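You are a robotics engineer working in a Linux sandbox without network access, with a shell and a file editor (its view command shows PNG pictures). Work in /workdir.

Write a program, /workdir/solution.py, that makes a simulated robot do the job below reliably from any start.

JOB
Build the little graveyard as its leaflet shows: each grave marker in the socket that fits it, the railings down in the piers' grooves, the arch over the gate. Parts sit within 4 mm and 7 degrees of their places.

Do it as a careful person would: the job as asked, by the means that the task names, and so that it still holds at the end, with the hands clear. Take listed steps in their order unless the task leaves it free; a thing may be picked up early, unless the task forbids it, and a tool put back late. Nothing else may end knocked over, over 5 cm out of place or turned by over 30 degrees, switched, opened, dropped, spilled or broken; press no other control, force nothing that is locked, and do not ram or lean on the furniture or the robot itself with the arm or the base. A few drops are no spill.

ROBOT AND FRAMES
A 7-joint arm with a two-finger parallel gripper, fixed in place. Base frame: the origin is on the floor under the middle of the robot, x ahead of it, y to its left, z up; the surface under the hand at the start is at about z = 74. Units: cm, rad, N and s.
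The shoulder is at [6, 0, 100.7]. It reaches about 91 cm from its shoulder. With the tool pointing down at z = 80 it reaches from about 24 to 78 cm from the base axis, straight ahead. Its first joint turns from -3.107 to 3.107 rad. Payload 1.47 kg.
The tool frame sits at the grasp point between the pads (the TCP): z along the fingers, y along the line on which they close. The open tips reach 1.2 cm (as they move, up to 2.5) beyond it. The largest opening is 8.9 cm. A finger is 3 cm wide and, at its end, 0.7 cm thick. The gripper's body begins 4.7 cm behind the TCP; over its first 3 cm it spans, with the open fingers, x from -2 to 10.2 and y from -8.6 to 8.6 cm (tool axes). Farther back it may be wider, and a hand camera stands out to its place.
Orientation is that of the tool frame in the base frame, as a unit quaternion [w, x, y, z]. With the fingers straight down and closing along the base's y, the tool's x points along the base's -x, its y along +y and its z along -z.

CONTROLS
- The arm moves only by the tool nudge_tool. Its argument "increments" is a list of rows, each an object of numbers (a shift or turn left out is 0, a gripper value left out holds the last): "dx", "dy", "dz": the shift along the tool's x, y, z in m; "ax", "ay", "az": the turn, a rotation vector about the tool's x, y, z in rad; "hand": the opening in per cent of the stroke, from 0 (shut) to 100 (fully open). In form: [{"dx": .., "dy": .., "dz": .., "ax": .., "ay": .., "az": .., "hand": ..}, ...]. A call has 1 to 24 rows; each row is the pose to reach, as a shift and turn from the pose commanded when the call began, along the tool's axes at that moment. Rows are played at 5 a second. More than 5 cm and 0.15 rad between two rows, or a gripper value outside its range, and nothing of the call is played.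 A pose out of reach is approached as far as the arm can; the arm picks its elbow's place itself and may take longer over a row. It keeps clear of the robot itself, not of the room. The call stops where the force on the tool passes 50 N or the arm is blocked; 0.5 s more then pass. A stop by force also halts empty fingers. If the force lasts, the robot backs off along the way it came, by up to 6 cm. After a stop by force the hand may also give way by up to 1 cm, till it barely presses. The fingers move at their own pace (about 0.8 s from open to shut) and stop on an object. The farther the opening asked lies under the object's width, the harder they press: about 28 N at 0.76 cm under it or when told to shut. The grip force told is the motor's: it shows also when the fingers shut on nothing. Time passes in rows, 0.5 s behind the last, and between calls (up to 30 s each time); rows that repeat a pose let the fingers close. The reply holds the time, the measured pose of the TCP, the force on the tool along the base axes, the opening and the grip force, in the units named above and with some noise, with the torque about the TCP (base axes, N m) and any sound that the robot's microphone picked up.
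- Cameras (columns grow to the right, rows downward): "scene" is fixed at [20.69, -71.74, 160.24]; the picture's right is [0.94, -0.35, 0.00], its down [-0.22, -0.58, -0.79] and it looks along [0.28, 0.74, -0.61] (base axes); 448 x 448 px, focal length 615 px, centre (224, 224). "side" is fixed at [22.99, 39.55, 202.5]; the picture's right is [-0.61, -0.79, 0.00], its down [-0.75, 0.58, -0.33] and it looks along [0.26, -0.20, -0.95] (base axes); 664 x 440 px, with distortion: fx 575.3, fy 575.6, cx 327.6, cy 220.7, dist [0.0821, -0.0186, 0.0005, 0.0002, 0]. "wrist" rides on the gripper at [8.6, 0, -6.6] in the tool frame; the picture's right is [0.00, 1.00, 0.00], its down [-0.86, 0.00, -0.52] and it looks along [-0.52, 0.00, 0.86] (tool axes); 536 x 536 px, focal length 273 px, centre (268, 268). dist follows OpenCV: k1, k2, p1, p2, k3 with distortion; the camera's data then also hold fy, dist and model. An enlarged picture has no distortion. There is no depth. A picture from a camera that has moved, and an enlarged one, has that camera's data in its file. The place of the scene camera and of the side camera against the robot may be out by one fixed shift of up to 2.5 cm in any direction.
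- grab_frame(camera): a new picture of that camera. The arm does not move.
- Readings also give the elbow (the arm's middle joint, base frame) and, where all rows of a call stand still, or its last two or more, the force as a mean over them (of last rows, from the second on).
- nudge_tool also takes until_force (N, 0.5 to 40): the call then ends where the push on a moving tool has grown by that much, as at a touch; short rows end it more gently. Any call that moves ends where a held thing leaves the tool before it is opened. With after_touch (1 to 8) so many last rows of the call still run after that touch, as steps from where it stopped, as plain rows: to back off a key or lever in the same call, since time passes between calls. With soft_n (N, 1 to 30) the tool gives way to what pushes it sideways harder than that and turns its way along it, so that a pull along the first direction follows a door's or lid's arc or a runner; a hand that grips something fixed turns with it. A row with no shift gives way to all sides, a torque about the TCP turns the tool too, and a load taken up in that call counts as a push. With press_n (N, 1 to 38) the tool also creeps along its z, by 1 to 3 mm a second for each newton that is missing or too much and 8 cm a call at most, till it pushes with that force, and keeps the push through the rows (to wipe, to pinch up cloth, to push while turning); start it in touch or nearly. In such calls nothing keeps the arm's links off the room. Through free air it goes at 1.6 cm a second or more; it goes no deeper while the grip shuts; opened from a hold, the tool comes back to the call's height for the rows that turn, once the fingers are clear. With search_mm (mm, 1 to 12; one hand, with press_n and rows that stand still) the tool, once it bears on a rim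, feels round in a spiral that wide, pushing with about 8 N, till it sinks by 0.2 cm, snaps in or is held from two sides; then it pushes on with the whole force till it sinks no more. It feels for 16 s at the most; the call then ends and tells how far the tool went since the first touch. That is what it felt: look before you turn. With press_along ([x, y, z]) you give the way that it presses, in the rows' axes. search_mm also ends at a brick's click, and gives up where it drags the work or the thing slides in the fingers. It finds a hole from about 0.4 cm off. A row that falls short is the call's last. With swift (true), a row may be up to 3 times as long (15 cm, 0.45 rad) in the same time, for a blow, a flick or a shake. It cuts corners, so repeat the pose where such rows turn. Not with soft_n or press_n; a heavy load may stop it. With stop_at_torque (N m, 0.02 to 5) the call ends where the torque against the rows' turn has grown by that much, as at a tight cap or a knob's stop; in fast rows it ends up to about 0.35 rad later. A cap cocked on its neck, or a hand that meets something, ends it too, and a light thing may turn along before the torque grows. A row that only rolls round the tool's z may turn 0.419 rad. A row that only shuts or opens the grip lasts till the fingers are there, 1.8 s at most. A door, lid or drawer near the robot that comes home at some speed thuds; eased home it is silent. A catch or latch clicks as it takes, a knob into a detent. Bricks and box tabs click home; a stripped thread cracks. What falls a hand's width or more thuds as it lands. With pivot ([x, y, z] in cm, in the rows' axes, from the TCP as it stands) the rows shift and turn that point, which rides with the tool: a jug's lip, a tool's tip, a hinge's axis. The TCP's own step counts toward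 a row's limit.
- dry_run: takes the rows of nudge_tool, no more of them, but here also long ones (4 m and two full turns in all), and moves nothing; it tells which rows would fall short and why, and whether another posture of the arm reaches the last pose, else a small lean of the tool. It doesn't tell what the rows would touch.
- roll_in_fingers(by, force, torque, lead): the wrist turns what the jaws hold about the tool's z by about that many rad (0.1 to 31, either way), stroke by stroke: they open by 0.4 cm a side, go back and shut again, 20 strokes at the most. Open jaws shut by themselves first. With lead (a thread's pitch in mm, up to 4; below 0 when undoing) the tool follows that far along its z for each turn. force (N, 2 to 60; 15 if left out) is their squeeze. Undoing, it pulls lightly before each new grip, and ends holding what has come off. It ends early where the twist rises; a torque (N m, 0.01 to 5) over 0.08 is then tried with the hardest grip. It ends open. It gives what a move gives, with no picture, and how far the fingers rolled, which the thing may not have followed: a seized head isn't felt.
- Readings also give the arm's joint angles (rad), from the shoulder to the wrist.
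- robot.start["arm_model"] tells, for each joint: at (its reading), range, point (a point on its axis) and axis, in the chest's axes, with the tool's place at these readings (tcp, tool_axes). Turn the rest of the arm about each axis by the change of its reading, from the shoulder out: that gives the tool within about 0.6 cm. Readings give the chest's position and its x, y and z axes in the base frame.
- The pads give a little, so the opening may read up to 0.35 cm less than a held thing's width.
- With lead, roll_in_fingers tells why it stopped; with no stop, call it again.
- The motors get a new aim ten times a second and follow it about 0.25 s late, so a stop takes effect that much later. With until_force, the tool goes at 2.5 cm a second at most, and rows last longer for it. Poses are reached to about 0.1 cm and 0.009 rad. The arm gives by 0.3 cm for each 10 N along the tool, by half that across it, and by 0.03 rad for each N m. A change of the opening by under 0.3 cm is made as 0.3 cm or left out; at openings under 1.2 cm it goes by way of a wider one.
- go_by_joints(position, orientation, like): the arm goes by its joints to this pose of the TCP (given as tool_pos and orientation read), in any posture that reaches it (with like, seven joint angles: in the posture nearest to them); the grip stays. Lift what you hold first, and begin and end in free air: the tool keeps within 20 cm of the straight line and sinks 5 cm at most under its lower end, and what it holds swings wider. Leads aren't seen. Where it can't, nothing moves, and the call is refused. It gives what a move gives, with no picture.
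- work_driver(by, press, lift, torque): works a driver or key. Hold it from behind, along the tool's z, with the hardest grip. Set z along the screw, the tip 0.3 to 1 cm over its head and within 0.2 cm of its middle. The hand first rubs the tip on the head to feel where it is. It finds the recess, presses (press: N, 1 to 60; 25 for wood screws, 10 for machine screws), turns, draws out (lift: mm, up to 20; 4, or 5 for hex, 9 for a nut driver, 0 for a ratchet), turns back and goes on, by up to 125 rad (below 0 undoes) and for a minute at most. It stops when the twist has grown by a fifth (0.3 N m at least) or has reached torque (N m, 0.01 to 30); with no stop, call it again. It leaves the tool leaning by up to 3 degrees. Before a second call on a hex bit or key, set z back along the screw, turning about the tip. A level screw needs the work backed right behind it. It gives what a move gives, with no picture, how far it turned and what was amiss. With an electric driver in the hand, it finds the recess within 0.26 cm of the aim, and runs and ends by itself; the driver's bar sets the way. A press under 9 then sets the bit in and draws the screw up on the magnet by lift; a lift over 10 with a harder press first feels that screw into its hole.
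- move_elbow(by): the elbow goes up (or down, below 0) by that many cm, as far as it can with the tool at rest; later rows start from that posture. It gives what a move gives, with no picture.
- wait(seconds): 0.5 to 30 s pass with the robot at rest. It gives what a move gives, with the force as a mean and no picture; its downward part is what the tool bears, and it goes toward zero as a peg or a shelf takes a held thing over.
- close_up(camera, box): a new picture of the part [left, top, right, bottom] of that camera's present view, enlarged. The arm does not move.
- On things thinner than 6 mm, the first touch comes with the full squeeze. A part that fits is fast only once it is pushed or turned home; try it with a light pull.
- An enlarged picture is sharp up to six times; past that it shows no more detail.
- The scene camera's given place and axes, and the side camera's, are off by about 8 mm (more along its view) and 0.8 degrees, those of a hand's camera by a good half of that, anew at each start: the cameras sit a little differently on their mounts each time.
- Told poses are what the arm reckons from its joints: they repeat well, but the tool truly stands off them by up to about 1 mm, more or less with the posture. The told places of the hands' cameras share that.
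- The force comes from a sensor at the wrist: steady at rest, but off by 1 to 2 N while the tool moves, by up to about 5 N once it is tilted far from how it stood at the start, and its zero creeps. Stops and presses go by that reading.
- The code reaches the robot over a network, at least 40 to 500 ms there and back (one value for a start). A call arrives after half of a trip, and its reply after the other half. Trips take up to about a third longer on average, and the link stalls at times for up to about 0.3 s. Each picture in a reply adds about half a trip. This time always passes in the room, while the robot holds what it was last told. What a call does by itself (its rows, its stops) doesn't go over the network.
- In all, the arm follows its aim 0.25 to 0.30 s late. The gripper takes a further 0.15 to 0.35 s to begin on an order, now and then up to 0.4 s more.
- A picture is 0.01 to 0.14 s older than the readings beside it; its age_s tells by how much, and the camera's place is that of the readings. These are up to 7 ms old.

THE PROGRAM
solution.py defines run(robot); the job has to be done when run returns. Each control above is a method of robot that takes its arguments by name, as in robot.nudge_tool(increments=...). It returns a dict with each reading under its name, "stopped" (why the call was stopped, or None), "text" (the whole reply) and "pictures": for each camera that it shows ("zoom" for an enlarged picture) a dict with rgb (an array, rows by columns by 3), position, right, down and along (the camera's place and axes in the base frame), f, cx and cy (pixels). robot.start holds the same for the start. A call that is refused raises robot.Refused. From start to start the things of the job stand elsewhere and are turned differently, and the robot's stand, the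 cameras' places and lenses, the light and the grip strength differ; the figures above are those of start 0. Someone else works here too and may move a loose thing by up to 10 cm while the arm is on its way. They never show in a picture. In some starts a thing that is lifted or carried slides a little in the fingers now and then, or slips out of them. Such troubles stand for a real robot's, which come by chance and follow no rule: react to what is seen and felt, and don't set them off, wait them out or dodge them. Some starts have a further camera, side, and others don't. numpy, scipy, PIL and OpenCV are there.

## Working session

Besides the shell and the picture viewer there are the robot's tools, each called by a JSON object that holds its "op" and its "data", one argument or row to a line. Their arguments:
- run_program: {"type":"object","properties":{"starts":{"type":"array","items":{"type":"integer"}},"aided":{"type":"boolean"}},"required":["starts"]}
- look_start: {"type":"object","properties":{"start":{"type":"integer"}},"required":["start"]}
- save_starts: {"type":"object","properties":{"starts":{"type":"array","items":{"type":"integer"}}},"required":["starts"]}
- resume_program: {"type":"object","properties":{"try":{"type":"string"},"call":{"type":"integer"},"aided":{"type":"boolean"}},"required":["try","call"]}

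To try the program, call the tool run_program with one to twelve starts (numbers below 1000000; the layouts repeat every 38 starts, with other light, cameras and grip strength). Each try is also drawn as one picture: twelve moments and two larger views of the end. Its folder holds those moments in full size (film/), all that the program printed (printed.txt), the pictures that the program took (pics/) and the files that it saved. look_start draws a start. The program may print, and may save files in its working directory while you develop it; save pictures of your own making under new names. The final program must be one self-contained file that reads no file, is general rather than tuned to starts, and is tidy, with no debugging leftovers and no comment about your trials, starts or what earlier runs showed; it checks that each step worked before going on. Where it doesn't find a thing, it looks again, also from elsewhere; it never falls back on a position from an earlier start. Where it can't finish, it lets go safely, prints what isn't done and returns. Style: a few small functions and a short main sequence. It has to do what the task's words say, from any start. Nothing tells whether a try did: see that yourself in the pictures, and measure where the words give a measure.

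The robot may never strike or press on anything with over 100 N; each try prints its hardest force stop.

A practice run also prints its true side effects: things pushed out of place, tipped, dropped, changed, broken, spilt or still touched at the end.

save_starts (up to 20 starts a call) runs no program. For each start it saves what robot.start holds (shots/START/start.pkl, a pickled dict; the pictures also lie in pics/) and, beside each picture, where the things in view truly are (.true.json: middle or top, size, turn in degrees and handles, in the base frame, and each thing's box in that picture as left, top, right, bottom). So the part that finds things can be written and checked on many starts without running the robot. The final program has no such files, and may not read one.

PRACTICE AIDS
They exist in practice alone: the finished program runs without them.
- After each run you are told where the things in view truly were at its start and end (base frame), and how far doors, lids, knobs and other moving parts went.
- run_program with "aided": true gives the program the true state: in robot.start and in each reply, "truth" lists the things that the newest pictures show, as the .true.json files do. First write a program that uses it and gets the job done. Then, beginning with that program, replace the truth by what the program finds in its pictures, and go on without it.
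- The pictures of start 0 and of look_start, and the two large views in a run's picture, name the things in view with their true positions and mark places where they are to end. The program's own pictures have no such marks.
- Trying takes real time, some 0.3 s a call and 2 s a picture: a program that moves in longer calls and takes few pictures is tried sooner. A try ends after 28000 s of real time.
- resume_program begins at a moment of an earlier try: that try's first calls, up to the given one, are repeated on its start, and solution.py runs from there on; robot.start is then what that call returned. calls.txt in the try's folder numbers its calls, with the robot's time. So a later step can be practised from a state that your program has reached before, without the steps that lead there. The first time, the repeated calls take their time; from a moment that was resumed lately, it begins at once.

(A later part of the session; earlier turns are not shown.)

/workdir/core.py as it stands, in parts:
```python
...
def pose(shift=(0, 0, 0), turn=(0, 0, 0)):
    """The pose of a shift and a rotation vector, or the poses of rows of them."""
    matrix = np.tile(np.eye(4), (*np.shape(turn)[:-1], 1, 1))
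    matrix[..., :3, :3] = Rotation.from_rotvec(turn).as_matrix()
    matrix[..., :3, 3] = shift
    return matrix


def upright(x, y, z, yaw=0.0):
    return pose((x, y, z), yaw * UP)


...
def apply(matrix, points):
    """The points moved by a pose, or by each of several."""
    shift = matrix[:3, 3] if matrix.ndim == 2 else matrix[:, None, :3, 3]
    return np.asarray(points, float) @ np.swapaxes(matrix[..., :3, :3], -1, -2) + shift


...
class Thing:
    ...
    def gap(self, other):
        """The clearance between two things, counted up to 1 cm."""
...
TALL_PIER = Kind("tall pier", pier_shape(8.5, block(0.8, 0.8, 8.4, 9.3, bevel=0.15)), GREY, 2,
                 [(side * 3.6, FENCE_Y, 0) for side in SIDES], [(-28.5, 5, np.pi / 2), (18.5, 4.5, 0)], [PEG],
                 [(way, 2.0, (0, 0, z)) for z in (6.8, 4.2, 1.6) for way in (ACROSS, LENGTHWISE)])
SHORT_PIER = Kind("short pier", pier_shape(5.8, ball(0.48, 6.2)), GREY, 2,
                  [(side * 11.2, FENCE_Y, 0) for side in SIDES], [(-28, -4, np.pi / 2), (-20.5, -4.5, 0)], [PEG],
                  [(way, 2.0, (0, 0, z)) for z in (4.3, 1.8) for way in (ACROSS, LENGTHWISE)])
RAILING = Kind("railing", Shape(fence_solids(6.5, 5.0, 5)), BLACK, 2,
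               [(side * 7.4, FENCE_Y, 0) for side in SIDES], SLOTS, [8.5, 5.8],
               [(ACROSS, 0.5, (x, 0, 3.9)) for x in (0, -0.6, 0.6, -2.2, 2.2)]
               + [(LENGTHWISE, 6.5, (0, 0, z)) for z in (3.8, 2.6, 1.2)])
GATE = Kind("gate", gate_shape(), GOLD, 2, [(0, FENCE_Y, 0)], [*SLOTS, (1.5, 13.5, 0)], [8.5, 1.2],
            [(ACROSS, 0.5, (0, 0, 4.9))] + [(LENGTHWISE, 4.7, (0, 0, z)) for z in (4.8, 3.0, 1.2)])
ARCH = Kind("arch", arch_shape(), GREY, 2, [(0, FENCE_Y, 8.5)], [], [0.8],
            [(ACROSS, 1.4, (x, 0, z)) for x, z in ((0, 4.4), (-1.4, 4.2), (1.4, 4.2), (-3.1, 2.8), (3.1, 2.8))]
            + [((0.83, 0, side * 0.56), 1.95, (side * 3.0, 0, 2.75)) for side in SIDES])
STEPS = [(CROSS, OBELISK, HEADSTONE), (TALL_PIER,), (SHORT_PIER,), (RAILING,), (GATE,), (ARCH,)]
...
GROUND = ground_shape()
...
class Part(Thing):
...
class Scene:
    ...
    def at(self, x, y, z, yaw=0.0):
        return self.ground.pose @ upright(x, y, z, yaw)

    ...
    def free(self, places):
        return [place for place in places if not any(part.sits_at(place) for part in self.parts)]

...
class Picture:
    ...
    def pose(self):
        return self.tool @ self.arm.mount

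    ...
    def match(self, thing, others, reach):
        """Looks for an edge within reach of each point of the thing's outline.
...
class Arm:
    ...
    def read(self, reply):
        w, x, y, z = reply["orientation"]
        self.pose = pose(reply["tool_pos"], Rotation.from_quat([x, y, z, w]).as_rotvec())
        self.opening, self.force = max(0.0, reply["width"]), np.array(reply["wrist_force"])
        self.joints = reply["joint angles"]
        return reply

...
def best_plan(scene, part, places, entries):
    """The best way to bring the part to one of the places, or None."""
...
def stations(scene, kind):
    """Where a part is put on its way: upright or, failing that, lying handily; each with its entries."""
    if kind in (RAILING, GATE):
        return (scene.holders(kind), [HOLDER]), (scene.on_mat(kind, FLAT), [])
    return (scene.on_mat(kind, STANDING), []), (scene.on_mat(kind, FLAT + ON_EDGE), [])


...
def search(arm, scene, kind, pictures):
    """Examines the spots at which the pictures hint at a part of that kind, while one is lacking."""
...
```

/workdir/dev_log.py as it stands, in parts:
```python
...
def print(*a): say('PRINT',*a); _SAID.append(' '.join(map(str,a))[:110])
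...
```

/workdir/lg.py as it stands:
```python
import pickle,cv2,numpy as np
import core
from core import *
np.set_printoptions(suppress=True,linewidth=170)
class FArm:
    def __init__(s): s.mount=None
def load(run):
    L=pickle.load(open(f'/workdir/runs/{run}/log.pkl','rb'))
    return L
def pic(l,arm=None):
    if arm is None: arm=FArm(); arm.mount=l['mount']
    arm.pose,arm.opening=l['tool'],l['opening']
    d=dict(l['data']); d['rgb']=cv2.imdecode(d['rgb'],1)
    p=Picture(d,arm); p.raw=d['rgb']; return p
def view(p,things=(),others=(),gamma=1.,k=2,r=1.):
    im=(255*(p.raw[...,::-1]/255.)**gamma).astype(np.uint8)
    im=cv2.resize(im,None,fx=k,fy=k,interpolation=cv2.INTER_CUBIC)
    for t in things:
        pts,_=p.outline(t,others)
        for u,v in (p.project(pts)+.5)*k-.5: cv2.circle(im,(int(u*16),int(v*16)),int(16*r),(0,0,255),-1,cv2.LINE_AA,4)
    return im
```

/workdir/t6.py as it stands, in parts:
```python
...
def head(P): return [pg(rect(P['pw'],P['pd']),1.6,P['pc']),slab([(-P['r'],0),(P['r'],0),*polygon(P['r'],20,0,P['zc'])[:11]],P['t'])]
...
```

View /workdir/v/a.png

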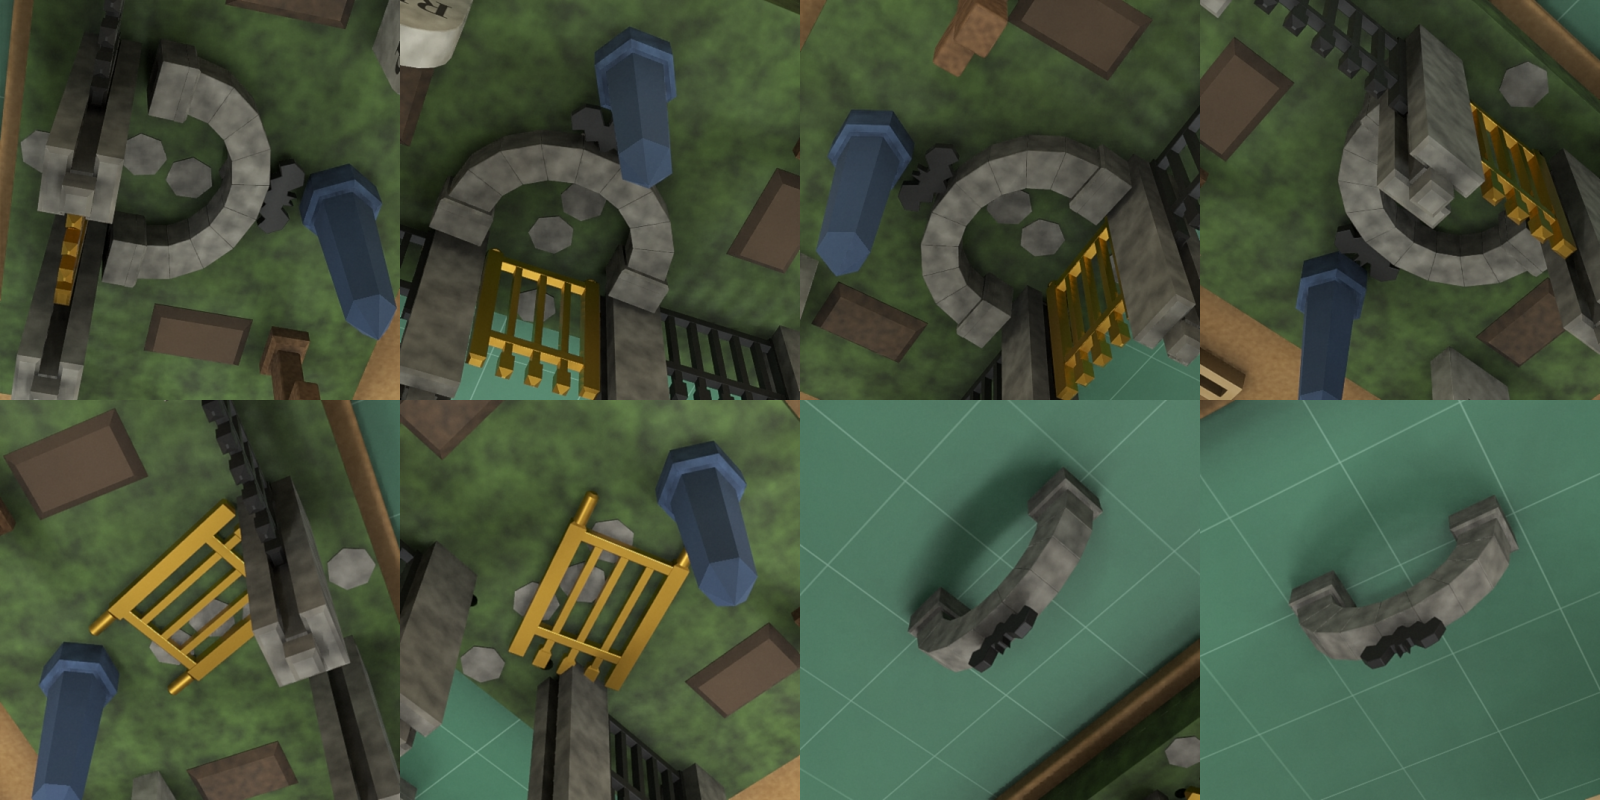

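```bash
cd /workdir && python - <<'EOF'
import re,glob
for f in sorted(glob.glob('runs/01[3-7]_*/log.txt')):
    L=open(f).read().split('\n'); head=''; tg=None
    for i,l in enumerate(L):
        if l.startswith('== ') and 'survey' not in l: head=l
        m=re.match(r'\s+t(\d+) c\d+ (\w+) op (\S+) .*?-> \[(.*?)\]',l)
        if m and m.group(3)=='0': tg=(int(m.group(1)),m.group(4))
        if 'held thing left' in l and m:
            print(f.split('/')[1],head[3:14],'|',m.group(2),'dt',int(m.group(1))-tg[0],'from',tg[1],'at',m.group(4),re.search(r'row \d+',l).group(0),re.search(r'goal \[.*?\]',head).group(0) if 'goal' in head else '')
EOF
sed -n '/== arch/,$p' runs/017_start36/log.txt | grep -v " travel op \|FOUND\|sift" | cut -c1-200 | sed -n '14,110p'
```

```text
013_start14 tall pier [ | put dt 5 from 60.7  25.61 84.8  at 58.34 19.84 97.95 row 5 goal [50.5  0.7 77.1]
013_start6 railing [69 | pick dt 3 from 69.28 26.62 80.29 at 69.21 26.63 91.32 row 9 goal [50.5 24.4 77.1]
013_start7 obelisk [71 | pick dt 1 from 71.05 -0.27 83.05 at 71.05 -0.29 89.57 row 6 goal [ 65.  -18.   77.2]
013_start7 obelisk [71 | pick dt 2 from 71.   -0.43 82.99 at 71.02 -0.37 96.36 row 11 goal [ 65.  -18.   77.2]
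014_start14 short pier  | pick dt 2 from 51.81 25.08 82.24 at 51.77 25.06 89.82 row 7 goal [50.6  8.3 77.1]
014_start14 railing [69 | travel dt 6 from 69.25 18.51 80.31 at 58.25 10.34 93.49 row 6 goal [50.6  4.5 77.1]
014_start15 obelisk [62 | pick dt 1 from 62.62 38.36 82.92 at 62.61 38.3  88.97 row 6 goal [60.  17.1 77.1]
014_start15 tall pier [ | pick dt 3 from 60.42 45.55 84.68 at 60.4  45.59 97.98 row 12 goal [50.6 20.7 77.1]
014_start6 tall pier [ | travel dt 6 from 60.41 45.52 84.76 at 56.21 34.73 97.99 row 11 goal [50.5 20.6 77.1]
014_start6 tall pier [ | pick dt 3 from 60.18 -1.52 84.75 at 60.17 -1.49 98.04 row 12 goal [50.5 20.6 77.1]
014_start7 tall pier [ | pick dt 2 from  65.41 -36.51  84.79 at  64.67 -36.03  94.13 row 8 goal [ 55.6 -21.6  77.1]
015_start24 cross [ 50. | pick dt 3 from  50.78 -33.85  82.64 at  50.82 -33.94  95.88 row 12 goal [ 60.  -10.8  77.1]
015_start27 obelisk [74 | pick dt 2 from 74.67  0.52 82.98 at 74.68  0.52 92.11 row 8 goal [ 60.  -13.   77.1]
016_start33 cross A [42 | pick dt 3 from 42.87 -2.84 76.86 at 42.85 -2.78 90.94 row 13 goal [ 65.  -15.8  77. ]
016_start36 headstone A | travel dt 6 from 37.57 -3.43 80.67 at 43.54 -1.32 94.79 row 10 goal [59.6  4.9 77.3]
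017_start45 cross A [ 5 | travel dt 5 from  57.09 -47.66  82.65 at  58.45 -40.89  95.91 row 10 goal [ 65.1 -25.7  77.1]
017_start45 cross A [ 4 | pick dt 2 from  42.7  -13.18  76.9  at  42.76 -13.13  88.78 row 10 goal [ 65.1 -25.7  77.1]
017_start45 railing A [ | travel dt 6 from 74.3  -8.45 80.25 at  55.68 -25.26  93.48 row 13 goal [ 55.7 -25.3  77.1]
017_start45 railing B [ | pick dt 2 from  58.11 -25.25  82.53 at  58.09 -25.27  89.19 row 6 goal [74.3  3.6 74.9]
  t863 c392 let_go op 3.95 uf None -> [ 71.98 -22.13  90.34] err [ 0.03  0.01 -0.03] rot 0.1 F [-0.4  0.1  0.4] w 3.92 q3567 [-0.3  0.3  1.5  1.6]  
  t865 c393 run op None uf None -> [ 70.75 -22.    93.34] err [-0.09 -0.04  0.  ] rot 0.2 F [-0.4 -0.3  0.1] w 3.92 q3567 [-0.3  0.3  1.5  1.6]  
== survey call 393 [499s]
   fit p118 survey site share 0.57 d [ 0.    0.05 -0.02] [-0.  -0.  -0.1] at [55.71 -3.07 77.31] 
== arch A [ 71.1 -19.5  75.9] tilt 94 w 1.95 d 0.17 tip 0.0 pick lean 59 roll -0.6 cam 0.9 put lean 47 roll -0.2 cam -0.5 goal [50.5 -3.1 85.8] call 428 [540s]
   fit p123 confirm arch share 0.48 d [-0.11  0.09  0.  ] [-0.  -0.1 -1. ] at [ 73.98 -20.36  76.12] | true-est [ 0.25 -0.09 -0.17] tilt 95 est 94.5 yaw 2
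   fit p123 confirm arch share 0.89 d [ 0.01 -0.05 -0.01] [0.1 0.1 0.5] at [ 73.97 -20.23  76.1 ] | true-est [ 0.29 -0.15 -0.16] tilt 95 est 94.3 yaw 0
  t954 c431 pick op None uf None -> [ 64.38 -18.78  90.96] err [ 0.01 -0.01 -0.01] rot 0.2 F [-0.1  0.   0.3] w 3.31 q3567 [ 0.3  1.7  0.5 -2.3]  
  t962 c433 pick op None uf 6.0 -> [ 70.87 -16.92  78.11] err [ 0.01 -0.03 -0.08] rot 0.2 F [-0.6 -0.1  0.6] w 3.31 q3567 [ 0.3  2.   0.5 -2.6]  
   fit p124 confirm arch share 0.91 d [ 0.14  0.   -0.01] [ 0.1  0.1 -0.1] at [ 74.1  -20.23  76.08] | true-est [ 0.15 -0.15 -0.14] tilt 95 est 94.2 yaw 0
   fit p124 confirm arch share 0.91 d [ 0.01 -0.02 -0.01] [ 0.1  0.1 -0.1] at [ 74.1  -20.23  76.08] | true-est [ 0.15 -0.15 -0.14] tilt 95 est 94.2 yaw 0
  t964 c435 pick op None uf None -> [ 70.99 -16.89  78.14] err [-0.02 -0.   -0.04] rot 0.3 F [-0.5  0.   0.2] w 3.31 q3567 [ 0.3  2.   0.5 -2.6]  
  t966 c436 deepen op None uf 3 -> [ 70.99 -16.89  77.93] err [-0.01 -0.    0.04] rot 0.3 F [-0.7  0.1  0.4] w 3.31 q3567 [ 0.3  2.   0.5 -2.6]  
  t967 c437 deepen op None uf None -> [ 70.99 -16.89  77.93] err [ 0.    0.   -0.07] rot 0.1 F [-0.6 -0.1  0.5] w 3.31 q3567 [ 0.3  2.   0.5 -2.6]  
  t970 c438 pick op 0 uf None -> [ 71.01 -16.9   78.05] err [ 0.02 -0.01  0.07] rot 0.1 F [-0.2 -0.3  1.4] w 1.69 q3567 [ 0.3  2.   0.5 -2.6]  
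  t973 c439 pick op None uf None -> [ 70.97 -16.86  91.28] err [-0.02  0.03  0.03] rot 0.1 F [-0.2 -0.2 -0.4] w 1.69 q3567 [ 0.3  1.7  0.4 -2.2]  
   fit p125 sight arch share 0.18 d [-0.01  0.03  0.04] [-0.   0.2  0.1] at [50.43 -3.06 88.79] | true-est [-0.01  0.06  0.32] tilt 6 est 0.3 yaw 1
   fit p125 sight arch share 0.28 d [-0.01 -0.03 -0.01] [ 0.1 -0.3 -0.1] at [50.44 -2.77 88.46] | true-est [-0.12 -0.23  0.65] tilt 6 est 1.4 yaw -0
   fit p125 sight arch share 0.40 d [-0.01  0.04  0.02] [-0.1  0.1 -0. ] at [50.16 -3.32 89.15] | true-est [-0.11  0.3  -0.02] tilt 6 est 6.4 yaw -3
   slide [-0.1   0.04 -0.02] [-0.1 -7.9  0.1] | true-est [-0.11  0.3  -0.02] tilt 6 est 6.4 yaw -3
  t981 c443 lower op None uf 5 -> [52.74 -0.71 90.83] err [ 0.03 -0.05  0.09] rot 0.4 F [ 0.   0.1 -0.1] w 1.69 q3567 [ 0.1  0.4  1.7 -0.4]  
   lower to 1.20 got 1.30
   fit p126 sight arch share 0.37 d [-0.02  0.03  0.03] [-0.5  0.5  0.7] at [50.38 -3.12 87.12] | true-est [-0.1   0.29 -0.11] tilt 9 est 0.6 yaw -4
   fit p126 sight arch share 0.28 d [-0.    0.01  0.03] [0.2 0.  0.1] at [50.4  -3.25 87.33] | true-est [ 0.31  0.44 -0.29] tilt 9 est 7.4 yaw 1
   fit p126 sight arch share 0.32 d [ 0.01  0.04 -0.01] [ 0.   0.1 -0.2] at [50.62 -3.15 87.11] | true-est [-1.01  0.3  -0.03] tilt 9 est 12.5 yaw -13
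   slide [-0. -0. -0.] [-0. -0.  0.] | true-est [-0.1   0.29 -0.11] tilt 9 est 0.6 yaw -4
PRINT the arch does not show in the fingers
  t996 c448 let_go op None uf 4 -> [37.76 -3.09 84.8 ] err [ 0.1  -0.03  7.1 ] rot 0.8 F [-1.2  0.4  1.9] w 1.69 q3567 [-0.   0.4  1.4 -0.6] TOUCH 
  t999 c449 let_go op 2.69 uf None -> [37.61 -3.09 84.82] err [-0.15  0.    0.02] rot 0.3 F [-0.7  0.1  1.5] w 2.63 q3567 [-0.   0.4  1.4 -0.6]  
  t1000 c450 run op None uf None -> [39.74 -5.97 91.6 ] err [ 0.02  0.01 -0.08] rot 0.8 F [-0.4  0.  -0.3] w 2.63 q3567 [-0.   0.3  1.6 -0.6]  
== survey call 450 [565s]
   fit p135 survey site share 0.59 d [-0.02  0.06 -0.  ] [-0. -0. -0.] at [55.71 -3.05 77.32] 
== arch A [30.2  5.3 75.1] tilt 94 w 1.95 d 0.17 tip 0.0 pick lean 57 roll -1.8 cam 0.8 put lean 48 roll 0.1 cam -0.5 goal [50.5 -3.1 85.8] call 496 [621s]
   fit p144 confirm arch share 0.91 d [-0.01 -0.14 -0.02] [0.1 0.2 0.1] at [27.29  6.41 75.26] | true-est [ 0.09  0.23 -0.24] tilt 95 est 93.9 yaw 0
   fit p144 confirm arch share 0.91 d [-0.01  0.01 -0.02] [0.1 0.2 0.1] at [27.29  6.41 75.26] | true-est [ 0.09  0.23 -0.24] tilt 95 est 93.9 yaw 0
  t1121 c502 pick op None uf None -> [35.26  2.   91.02] err [ 0.01 -0.09 -0.02] rot 0.1 F [-0.6  0.7  0.2] w 3.35 q3567 [-0.7  0.6  1.7 -2.7]  
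  t1130 c504 pick op None uf 6.0 -> [31.78  7.2  77.43] err [0.03 0.07 0.02] rot 0.1 F [-0.3  0.2 -0.3] w 3.35 q3567 [-0.6  0.8  1.4 -3. ]  
   fit p145 confirm arch share 0.85 d [ 0.06  0.17 -0.01] [0.1 0.1 0.3] at [27.34  6.56 75.25] | true-est [ 0.03  0.07 -0.23] tilt 95 est 94.0 yaw -0
   fit p145 confirm arch share 0.84 d [-0.02  0.01 -0.01] [0.1 0.1 0.3] at [27.34  6.56 75.25] | true-est [ 0.03  0.07 -0.23] tilt 95 est 94.0 yaw -0
  t1131 c506 pick op None uf None -> [31.81  7.29 77.47] err [ 0.01 -0.01  0.07] rot 0.2 F [-0.6  0.   0. ] w 3.35 q3567 [-0.6  0.8  1.4 -3. ]  
  t1133 c507 deepen op None uf 3 -> [31.81  7.3  77.13] err [ 0.01  0.   -0.01] rot 0.1 F [-0.7  0.5  0.1] w 3.35 q3567 [-0.6  0.8  1.4 -3. ]  
  t1134 c508 deepen op None uf None -> [31.79  7.32 77.24] err [-0.02  0.02  0.04] rot 0.2 F [-0.8  0.5  0. ] w 3.35 q3567 [-0.6  0.8  1.4 -3. ]  
  t1137 c509 pick op 0 uf None -> [31.8   7.31 77.24] err [-0.    0.    0.03] rot 0.1 F [-0.6  0.4  0. ] w 1.69 q3567 [-0.6  0.8  1.4 -3. ]  
  t1140 c510 pick op None uf None -> [31.84  7.22 91.39] err [ 0.04 -0.09  0.03] rot 0.2 F [-0.6  0.4 -0.1] w 1.69 q3567 [-0.6  0.6  1.6 -2.6]  
   fit p146 sight arch share 0.27 d [-0.01  0.    0.  ] [ 0.3  0.4 -0.4] at [50.4  -3.05 88.81] | true-est [-0.18 -0.04  0.  ] tilt 5 est 0.4 yaw -1
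   fit p146 sight arch share 0.37 d [-0.    0.01  0.03] [ 0.4 -0.2 -0.1] at [50.43 -2.81 89.19] | true-est [-0.11 -0.28 -0.38] tilt 5 est 2.2 yaw -2
   fit p146 sight arch share 0.43 d [-0.   -0.03  0.08] [ 0.4  0.4 -0.3] at [50.48 -2.86 89.05] | true-est [-0.83 -0.2  -0.19] tilt 5 est 10.0 yaw 6
   slide [ 0.4  -0.02 -0.13] [  0.  -12.2  -0.5] | true-est [-0.83 -0.2  -0.19] tilt 5 est 10.0 yaw 6
  t1153 c516 lower op None uf 5 -> [52.18 -5.41 90.75] err [-0.08  0.   -0.05] rot 0.1 F [-0.6  1.1 -0.2] w 1.69 q3567 [-0.1 -0.5  1.6  0.4]  
   lower to 1.20 got 1.15
   fit p147 sight arch share 0.40 d [-0.01 -0.02  0.03] [ 0.  -0.  -0.6] at [50.33 -3.06 86.95] | true-est [-0.65 -0.23 -0.24] tilt 12 est 0.3 yaw 7
   fit p147 sight arch share 0.36 d [-0.   -0.02  0.02] [ 0.1  0.4 -0. ] at [50.46 -3.04 86.96] | true-est [-1.25 -0.22 -0.21] tilt 12 est 8.9 yaw 13
   fit p147 sight arch share 0.38 d [-0.   -0.02 -0.01] [ 0.2  0.  -0. ] at [50.2  -3.06 86.92] | true-est [-1.22 -0.16 -0.13] tilt 12 est 13.2 yaw 16
   slide [ 0. -0. -0.] [-0. -0. -0.] | true-est [-0.65 -0.23 -0.24] tilt 12 est 0.3 yaw 7
PRINT the arch does not show in the fingers
  t1169 c521 let_go op None uf 4 -> [37.66 -3.19 82.71] err [ 0.   -0.13  5.02] rot 0.4 F [-0.9 -1.4  0.2] w 1.69 q3567 [-0.  -0.5  1.2  0.6] TOUCH 
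  t1172 c522 let_go op 2.69 uf None -> [37.69 -3.13 82.81] err [0.03 0.06 0.1 ] rot 0.2 F [ 0.2 -2.1  1.8] w 2.63 q3567 [-0.  -0.5  1.2  0.6]  
  t1174 c523 run op None uf None -> [39.74 -0.23 91.78] err [-0.02  0.18  0.1 ] rot 0.6 F [-0.7  0.  -0.1] w 2.63 q3567 [ 0.  -0.4  1.5  0.5]  
== survey call 523 [649s]
   fit p156 survey site share 0.58 d [-0.02  0.05 -0.  ] [-0.  -0.  -0.1] at [55.71 -3.05 77.32] 
== arch A [34.5 -4.5 74.9] tilt 94 w 1.95 d 0.17 tip 0.0 pick lean 58 roll -0.2 cam 0.8 put lean 48 roll 0.1 cam -0.5 goal [50.5 -3.1 85.8] call 567 [704s]
PRINT a move fell short
  t1286 c571 let_go op 4.3100000000000005 uf None -> [29.81 -8.51 92.62] err [ 0.05 -0.08 -0.03] rot 0.0 F [-0.9  0.1  0.3] w 4.32 q3567 [-1.1 -1.1  1.4  1. ]  
  t1287 c572 run op None uf None -> [27.78 -8.67 95.59] err [ 0.08 -0.05 -0.03] rot 0.2 F [-0.7  0.   0. ] w 4.32 q3567 [-0.8 -0.9  1.4  1. ]  
== survey call 572 [707s]
   fit p173 survey site share 0.58 d [-0.02  0.04 -0.01] [-0.  -0.1 -0. ] at [55.7  -3.05 77.31] 
== arch A [34.6 -4.5 75.1] tilt 94 w 1.95 d 0.17 tip 0.0 pick lean 59 roll -1.3 cam 0.9 put lean 47 roll -0.2 cam -0.5 goal [50.5 -3.1 85.8] call 619 [761s]
   fit p182 confirm arch share 0.89 d [-0.06 -0.03 -0.03] [-0.1  0.   0.8] at [37.1  -2.71 75.28] | true-est [ 0.18  0.18 -0.25] tilt 95 est 94.1 yaw -1
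   fit p182 confirm arch share 0.89 d [ 0.04 -0.03 -0.03] [-0.1  0.   0.8] at [37.1  -2.71 75.28] | true-est [ 0.18  0.18 -0.25] tilt 95 est 94.1 yaw -1
  t1407 c623 pick op None uf None -> [30.06 -9.32 90.97] err [-0.02  0.05  0.  ] rot 0.3 F [-0.4  0.4 -0.3] w 3.35 q3567 [-1.5 -0.3  1.2 -1.6]  
  t1417 c625 pick op None uf 6.0 -> [32.57 -3.04 77.4 ] err [0.01 0.07 0.01] rot 0.3 F [-0.8  0.4  0. ] w 3.35 q3567 [-2.  -0.7  0.8 -1.7]  
   fit p183 confirm arch share 0.57 d [ 0.06  0.07 -0.01] [0.  0.1 0.7] at [37.13 -2.61 75.26] | true-est [ 0.12  0.11 -0.24] tilt 95 est 94.1 yaw -2
   fit p183 confirm arch share 0.90 d [-0.01 -0.   -0.05] [-0.   0.1 -0.4] at [37.23 -2.59 75.22] | true-est [ 0.06  0.04 -0.2 ] tilt 95 est 94.0 yaw -0
  t1418 c627 pick op None uf None -> [32.7  -2.91 77.33] err [ 0.01  0.04 -0.01] rot 0.4 F [-0.8  0.3  0. ] w 3.35 q3567 [-2.  -0.7  0.8 -1.7]  
  t1420 c628 deepen op None uf 3 -> [32.69 -2.9  77.11] err [-0.    0.04  0.05] rot 0.3 F [-0.7  0.6  0.2] w 3.35 q3567 [-2.  -0.7  0.8 -1.7]  
  t1421 c629 deepen op None uf None -> [32.68 -2.91 77.21] err [-0.01 -0.01  0.03] rot 0.0 F [-0.5  0.4 -0.1] w 3.35 q3567 [-2.  -0.7  0.8 -1.7]  
  t1424 c630 pick op 0 uf None -> [32.68 -2.91 77.22] err [-0.01 -0.01  0.03] rot 0.2 F [-0.6  0.4  0. ] w 1.69 q3567 [-2.  -0.7  0.8 -1.7]  
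  t1427 c631 pick op None uf None -> [32.66 -2.87 91.42] err [-0.03  0.03  0.04] rot 0.2 F [-0.5  0.7 -0.6] w 1.69 q3567 [-1.5 -0.4  1.  -1.5]  
   fit p184 sight arch share 0.23 d [ 0.    0.04 -0.04] [ 0.  -0.1 -0.2] at [50.47 -3.08 88.87] | true-est [-0.07  0.06  0.34] tilt 5 est 0.3 yaw 1
   fit p184 sight arch share 0.45 d [-0.    0.07  0.01] [-0.3  0.1  0.1] at [50.46 -3.32 89.19] | true-est [-0.29  0.28  0.03] tilt 5 est 4.3 yaw -2
   fit p184 sight arch share 0.44 d [-0.01  0.08  0.04] [-0.2  0.2  0.1] at [50.55 -3.32 89.18] | true-est [-0.29  0.29  0.03] tilt 5 est 2.7 yaw -1
   slide [-0.01  0.07 -0.27] [-0.1 -5.   0.2] | true-est [-0.29  0.28  0.03] tilt 5 est 4.3 yaw -2
  t1436 c635 lower op None uf 5 -> [52.64 -0.55 90.66] err [ 0.05 -0.01  0.02] rot 0.2 F [-0.5  0.5 -0.9] w 1.69 q3567 [-2.1 -0.2  1.7 -0. ]  
   lower to 1.20 got 1.23
   fit p185 sight arch share 0.43 d [0.01 0.01 0.05] [-0.  -0.5  0.1] at [50.51 -3.07 87.02] | true-est [-0.34  0.27 -0.01] tilt 7 est 0.6 yaw -2
   fit p185 sight arch share 0.35 d [-0.   -0.01  0.02] [ 0.  -0.5 -0.1] at [50.46 -3.22 87.25] | true-est [ 0.11  0.4  -0.22] tilt 7 est 6.6 yaw 2
   fit p185 sight arch share 0.31 d [ 0.01 -0.01  0.02] [ 0.1 -0.3 -0.2] at [50.27 -3.21 87.25] | true-est [ 0.29  0.41 -0.22] tilt 7 est 6.4 yaw 2
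   slide [0.05 0.01 0.04] [ 0.  -0.5  0.1] | true-est [-0.34  0.27 -0.01] tilt 7 est 0.6 yaw -2
   fit p185 aim site share 0.45 d [0.08 0.17 0.  ] [-0. -0.  0.] at [55.83 -3.14 77.33] 
  t1437 c637 lower op None uf 5 -> [52.75 -0.57 90.64] err [0.01 0.07 0.05] rot 0.3 F [-0.6  0.5 -0.6] w 1.69 q3567 [-2.1 -0.2  1.7 -0. ]  
   lower to 1.10 got 1.15
  t1439 c638 lower op None uf 6 -> [52.79 -0.54 90.35] err [0.05 0.1  0.96] rot 0.1 F [-0.2  0.2  0.6] w 1.69 q3567 [-2.1 -0.2  1.7 -0. ] TOUCH 
   lower to -0.10 got 0.86
  t1440 c639 lower op None uf 5 -> [52.73 -0.75 90.66] err [-0.01 -0.11 -0.03] rot 0.2 F [-0.5  0.5 -1.1] w 1.69 q3567 [-2.1 -0.2  1.7 -0. ]  
   lower to 1.20 got 1.17
   fit p186 sight arch share 0.44 d [ 0.01  0.   -0.01] [-0.3  0.   0.5] at [50.59 -3.27 87.03] | true-est [-0.3   0.25 -0.02] tilt 7 est 0.4 yaw -2
   fit p186 sight arch share 0.44 d [ 0.01 -0.    0.02] [-0.4  0.  -0.1] at [50.64 -3.29 87.05] | true-est [-0.33  0.26 -0.04] tilt 7 est 0.5 yaw -3
```

```bash
cd /workdir && cat > t39.py <<'EOF'
# planner coverage for parts lying flat anywhere on the ground
from lg import *
import sys,time
rng=np.random.default_rng(int(sys.argv[1]))
def scene_for(k,g):
    sc=Scene(Thing(GROUND,g),None,[],[])
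    step=[i for i,st in enumerate(STEPS) if k in st][0]
    for st in STEPS[:step]:
        for kk in st: sc.parts+=[Part(kk.shape,pl,kk) for pl in sc.places(kk)]
    if len(k.places)>1 and rng.random()<.5: sc.parts.append(Part(k.shape,sc.places(k)[rng.integers(2)],k))
    return sc
def any_plan(sc,part):
    for i,(places,entries) in enumerate([(sc.free(sc.places(part.kind)),part.kind.entries),*stations(sc,part.kind)]):
        if best_plan(sc,part,sc.free(places),entries): return 'ABD'[i]
    return '-'
for k in (TALL_PIER,SHORT_PIER,RAILING,GATE,ARCH):
    res=[]
    while len(res)<10:
        g=upright(rng.choice([55.8,60.8]),rng.uniform(-18,17),77.1,-np.pi/2); sc=scene_for(k,g)
        post=upright(0,0,0,rng.uniform(0,6.3))@pose(turn=(np.pi/2,0,0))@upright(0,0,0,np.pi/2*rng.integers(4)*(k in(TALL_PIER,SHORT_PIER)))
        xy=rng.uniform([-11,-4],[11,6]); c=apply(post,k.shape.centre)
        part=Part(k.shape,sc.at(xy[0]-c[0],xy[1]-c[1],-Thing(k.shape,post).bottom)@post,k)
        if min(part.gap(o) for o in sc.parts)<0.02: continue
        sc.parts.append(part); t0=time.time()
        r=any_plan(sc,part)
        if r=='-':
            M=sorted([p for p in sc.parts if p.kind in STEPS[0]],key=lambda p:norm(p.centre-part.centre))
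            for m in M:
                sc.parts.remove(m); r+=any_plan(sc,part)
                if r[-1]!='-': break
        res.append(r)
    print(k.name,res,flush=True)
EOF
export OMP_NUM_THREADS=1; (python t39.py 0 > o1.txt 2>&1 &) ; time python t39.py 1 > o2.txt 2>&1; sleep 20; cat o1.txt o2.txt
```

```text
tall pier ['A', 'A', 'D', 'A', 'A', 'D', 'A', 'A', 'A', 'D']
short pier ['D', 'D', '-D', '-A', '-D', 'A', 'D', 'D', 'D', 'D']
railing ['--D', 'D', '-D', '-D', 'D', '--D', '----', 'D', 'D', '----']
gate ['----', '-D', '--D', '----', 'D', '-D', '----', 'D', '-D', '----']
arch ['--D', '----', '----', '----', '--A', '-A', '-D', '----', '--D', '--D']
tall pier ['D', 'D', 'D', 'A', 'A', 'A', 'D', 'A', 'D', 'A']
short pier ['D', 'D', 'D', 'A', 'D', 'D', '-D', 'B', '-D', '-D']
railing ['D', '--B', '-B', '----', 'D', 'D', '----', 'D', '----', '-B']
gate ['D', 'D', '-D', '----', '----', 'D', '-D', 'D', '-D', '----']
arch ['----', 'A', '-D', '-D', '-D', '-D', '-D', '-D', '-D', '-D']
real	0m39.302s
user	0m38.780s
sys	0m0.100s
```

```bash
cd /workdir && grep -h "survey site" runs/017_*/log.txt | awk '{print $6}' | sort | uniq -c | tr '\n' ' '; echo; for s in 36 37 18 41 45 50; do grep "calibrate site" runs/017_start$s/log.txt | awk '{printf "%s ",$6}'; echo; grep "survey site" runs/017_start$s/log.txt | head -1 | cut -c1-150; done; grep -B14 "PRINT the headstone does not sit" runs/017_start45/log.txt | cut -c1-200; grep -B4 "PRINT the arch does not sit" runs/017_start36/log.txt | cut -c1-200
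```

```text
      2 0.57       2 0.58       4 0.59       7 0.60      11 0.61       2 0.62       3 0.63       1 0.65       2 0.68       1 0.73       1 0.77       2 0.82       1 0.85       2 0.91       3 0.92       2 0.93       1 0.94 

   fit p18 survey site share 0.85 d [-0.01  0.02  0.01] [-0.1 -0.1 -0. ] at [55.68 -3.06 77.34] 

   fit p18 survey site share 0.93 d [-0.01 -0.   -0.01] [-0. -0. -0.] at [55.79 -3.02 77.05] 

   fit p18 survey site share 0.92 d [-0.01  0.03  0.01] [ 0. -0. -0.] at [55.81 -2.96 77.1 ] 

   fit p18 survey site share 0.91 d [-0.01  0.01  0.01] [ 0. -0. -0.] at [60.78  1.93 77.16] 

   fit p18 survey site share 0.94 d [-0.01 -0.02 -0.02] [ 0.  0. -0.] at [ 60.82 -17.89  77.1 ] 

   fit p18 survey site share 0.92 d [ 0.01 -0.   -0.02] [ 0.  -0.  -0.1] at [55.8   7.   77.06] 
   fit p78 sight headstone share 0.99 d [-0.02  0.    0.04] [ 0.   0.2 -0. ] at [ 65.05 -10.1   79.06] | true-est [-0.05 -0.09  0.04] tilt 1 est 0.4 yaw -0
   fit p78 sight headstone share 0.99 d [-0.02  0.    0.04] [ 0.   0.2 -0. ] at [ 65.05 -10.1   79.06] | true-est [-0.05 -0.09  0.04] tilt 1 est 0.4 yaw -0
   slide [-0.04  0.    0.03] [ 0.   0.2 -0. ] | true-est [-0.05 -0.09  0.04] tilt 1 est 0.4 yaw -0
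   fit p78 aim site share 0.97 d [ 0.02 -0.01 -0.  ] [-0.  0.  0.] at [ 60.83 -17.92  77.12] 
  t534 c237 lower op None uf 5 -> [ 65.03 -10.84  83.97] err [ 0.03  0.   -0.04] rot 0.3 F [-0.5 -0.5 -0.6] w 1.20 q3567 [ 0.2  0.4  1.2 -2.1]  
   lower to 1.90 got 1.86
  t537 c238 lower op None uf 12 -> [ 65.05 -10.85  82.83] err [ 0.05 -0.01  0.02] rot 0.2 F [-0.5 -0.1 -0.7] w 1.20 q3567 [ 0.2  0.4  1.2 -2.1]  
   lower to 0.70 got 0.72
  t540 c239 lower op None uf 10 -> [ 65.05 -10.85  82.13] err [ 0.05 -0.01  0.72] rot 0.2 F [-0.5 -0.3  0.4] w 1.20 q3567 [ 0.2  0.4  1.1 -2.1] TOUCH 
   lower to -0.70 got 0.02
  t543 c240 put op 2.2 uf None -> [ 65.05 -10.85  82.13] err [0. 0. 0.] rot 0.0 F [-0.2 -0.6 -0.3] w 2.20 q3567 [ 0.2  0.4  1.1 -2.1]  
  t545 c241 put op None uf None -> [ 65.01 -12.96  91.06] err [-0.03  0.05  0.03] rot 0.2 F [-0.7 -0.4 -0.2] w 2.20 q3567 [ 0.2  0.3  1.4 -2. ]  
   fit p79 check_seat headstone share 0.85 d [0.03 0.02 0.01] [ 0.2 -0.  -0.3] at [ 65.05 -10.12  77.13] | true-est [-0.04 -0.08 -0.03] tilt 0 est 0.2 yaw 0
   fit p79 check_seat headstone share 0.92 d [0.   0.02 0.  ] [ 0.2  0.  -0.3] at [ 65.05 -10.    77.82] | true-est [-0.04 -0.2  -0.72] tilt 0 est 0.2 yaw 0
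PRINT the headstone does not sit in its place
  t1453 c648 put op 2.95 uf None -> [52.71 -0.56 89.57] err [ 0.01 -0.03 -0.02] rot 0.1 F [-0.5  0.6 -0.2] w 2.95 q3567 [-2.1 -0.2  1.7 -0. ]  
  t1455 c649 put op None uf None -> [55.36 -3.28 97.26] err [-0.04 -0.03 -0.  ] rot 0.2 F [-0.2  0.4 -0.6] w 2.95 q3567 [-2.1 -0.2  1.9 -0. ]  
   fit p188 check_seat arch share 0.43 d [-0.    0.01 -0.05] [-0.3 -0.5  0.8] at [50.67 -3.11 85.77] | true-est [ 0.01  0.08 -0.26] tilt 0 est 0.6 yaw -1
   fit p188 check_seat arch share 0.21 d [-0.01  0.03 -0.01] [-0.1 -0.1  0.2] at [50.39 -3.1  86.71] | true-est [ 0.3  0.1 -1.2] tilt 0 est 0.2 yaw -0
PRINT the arch does not sit in its place
```

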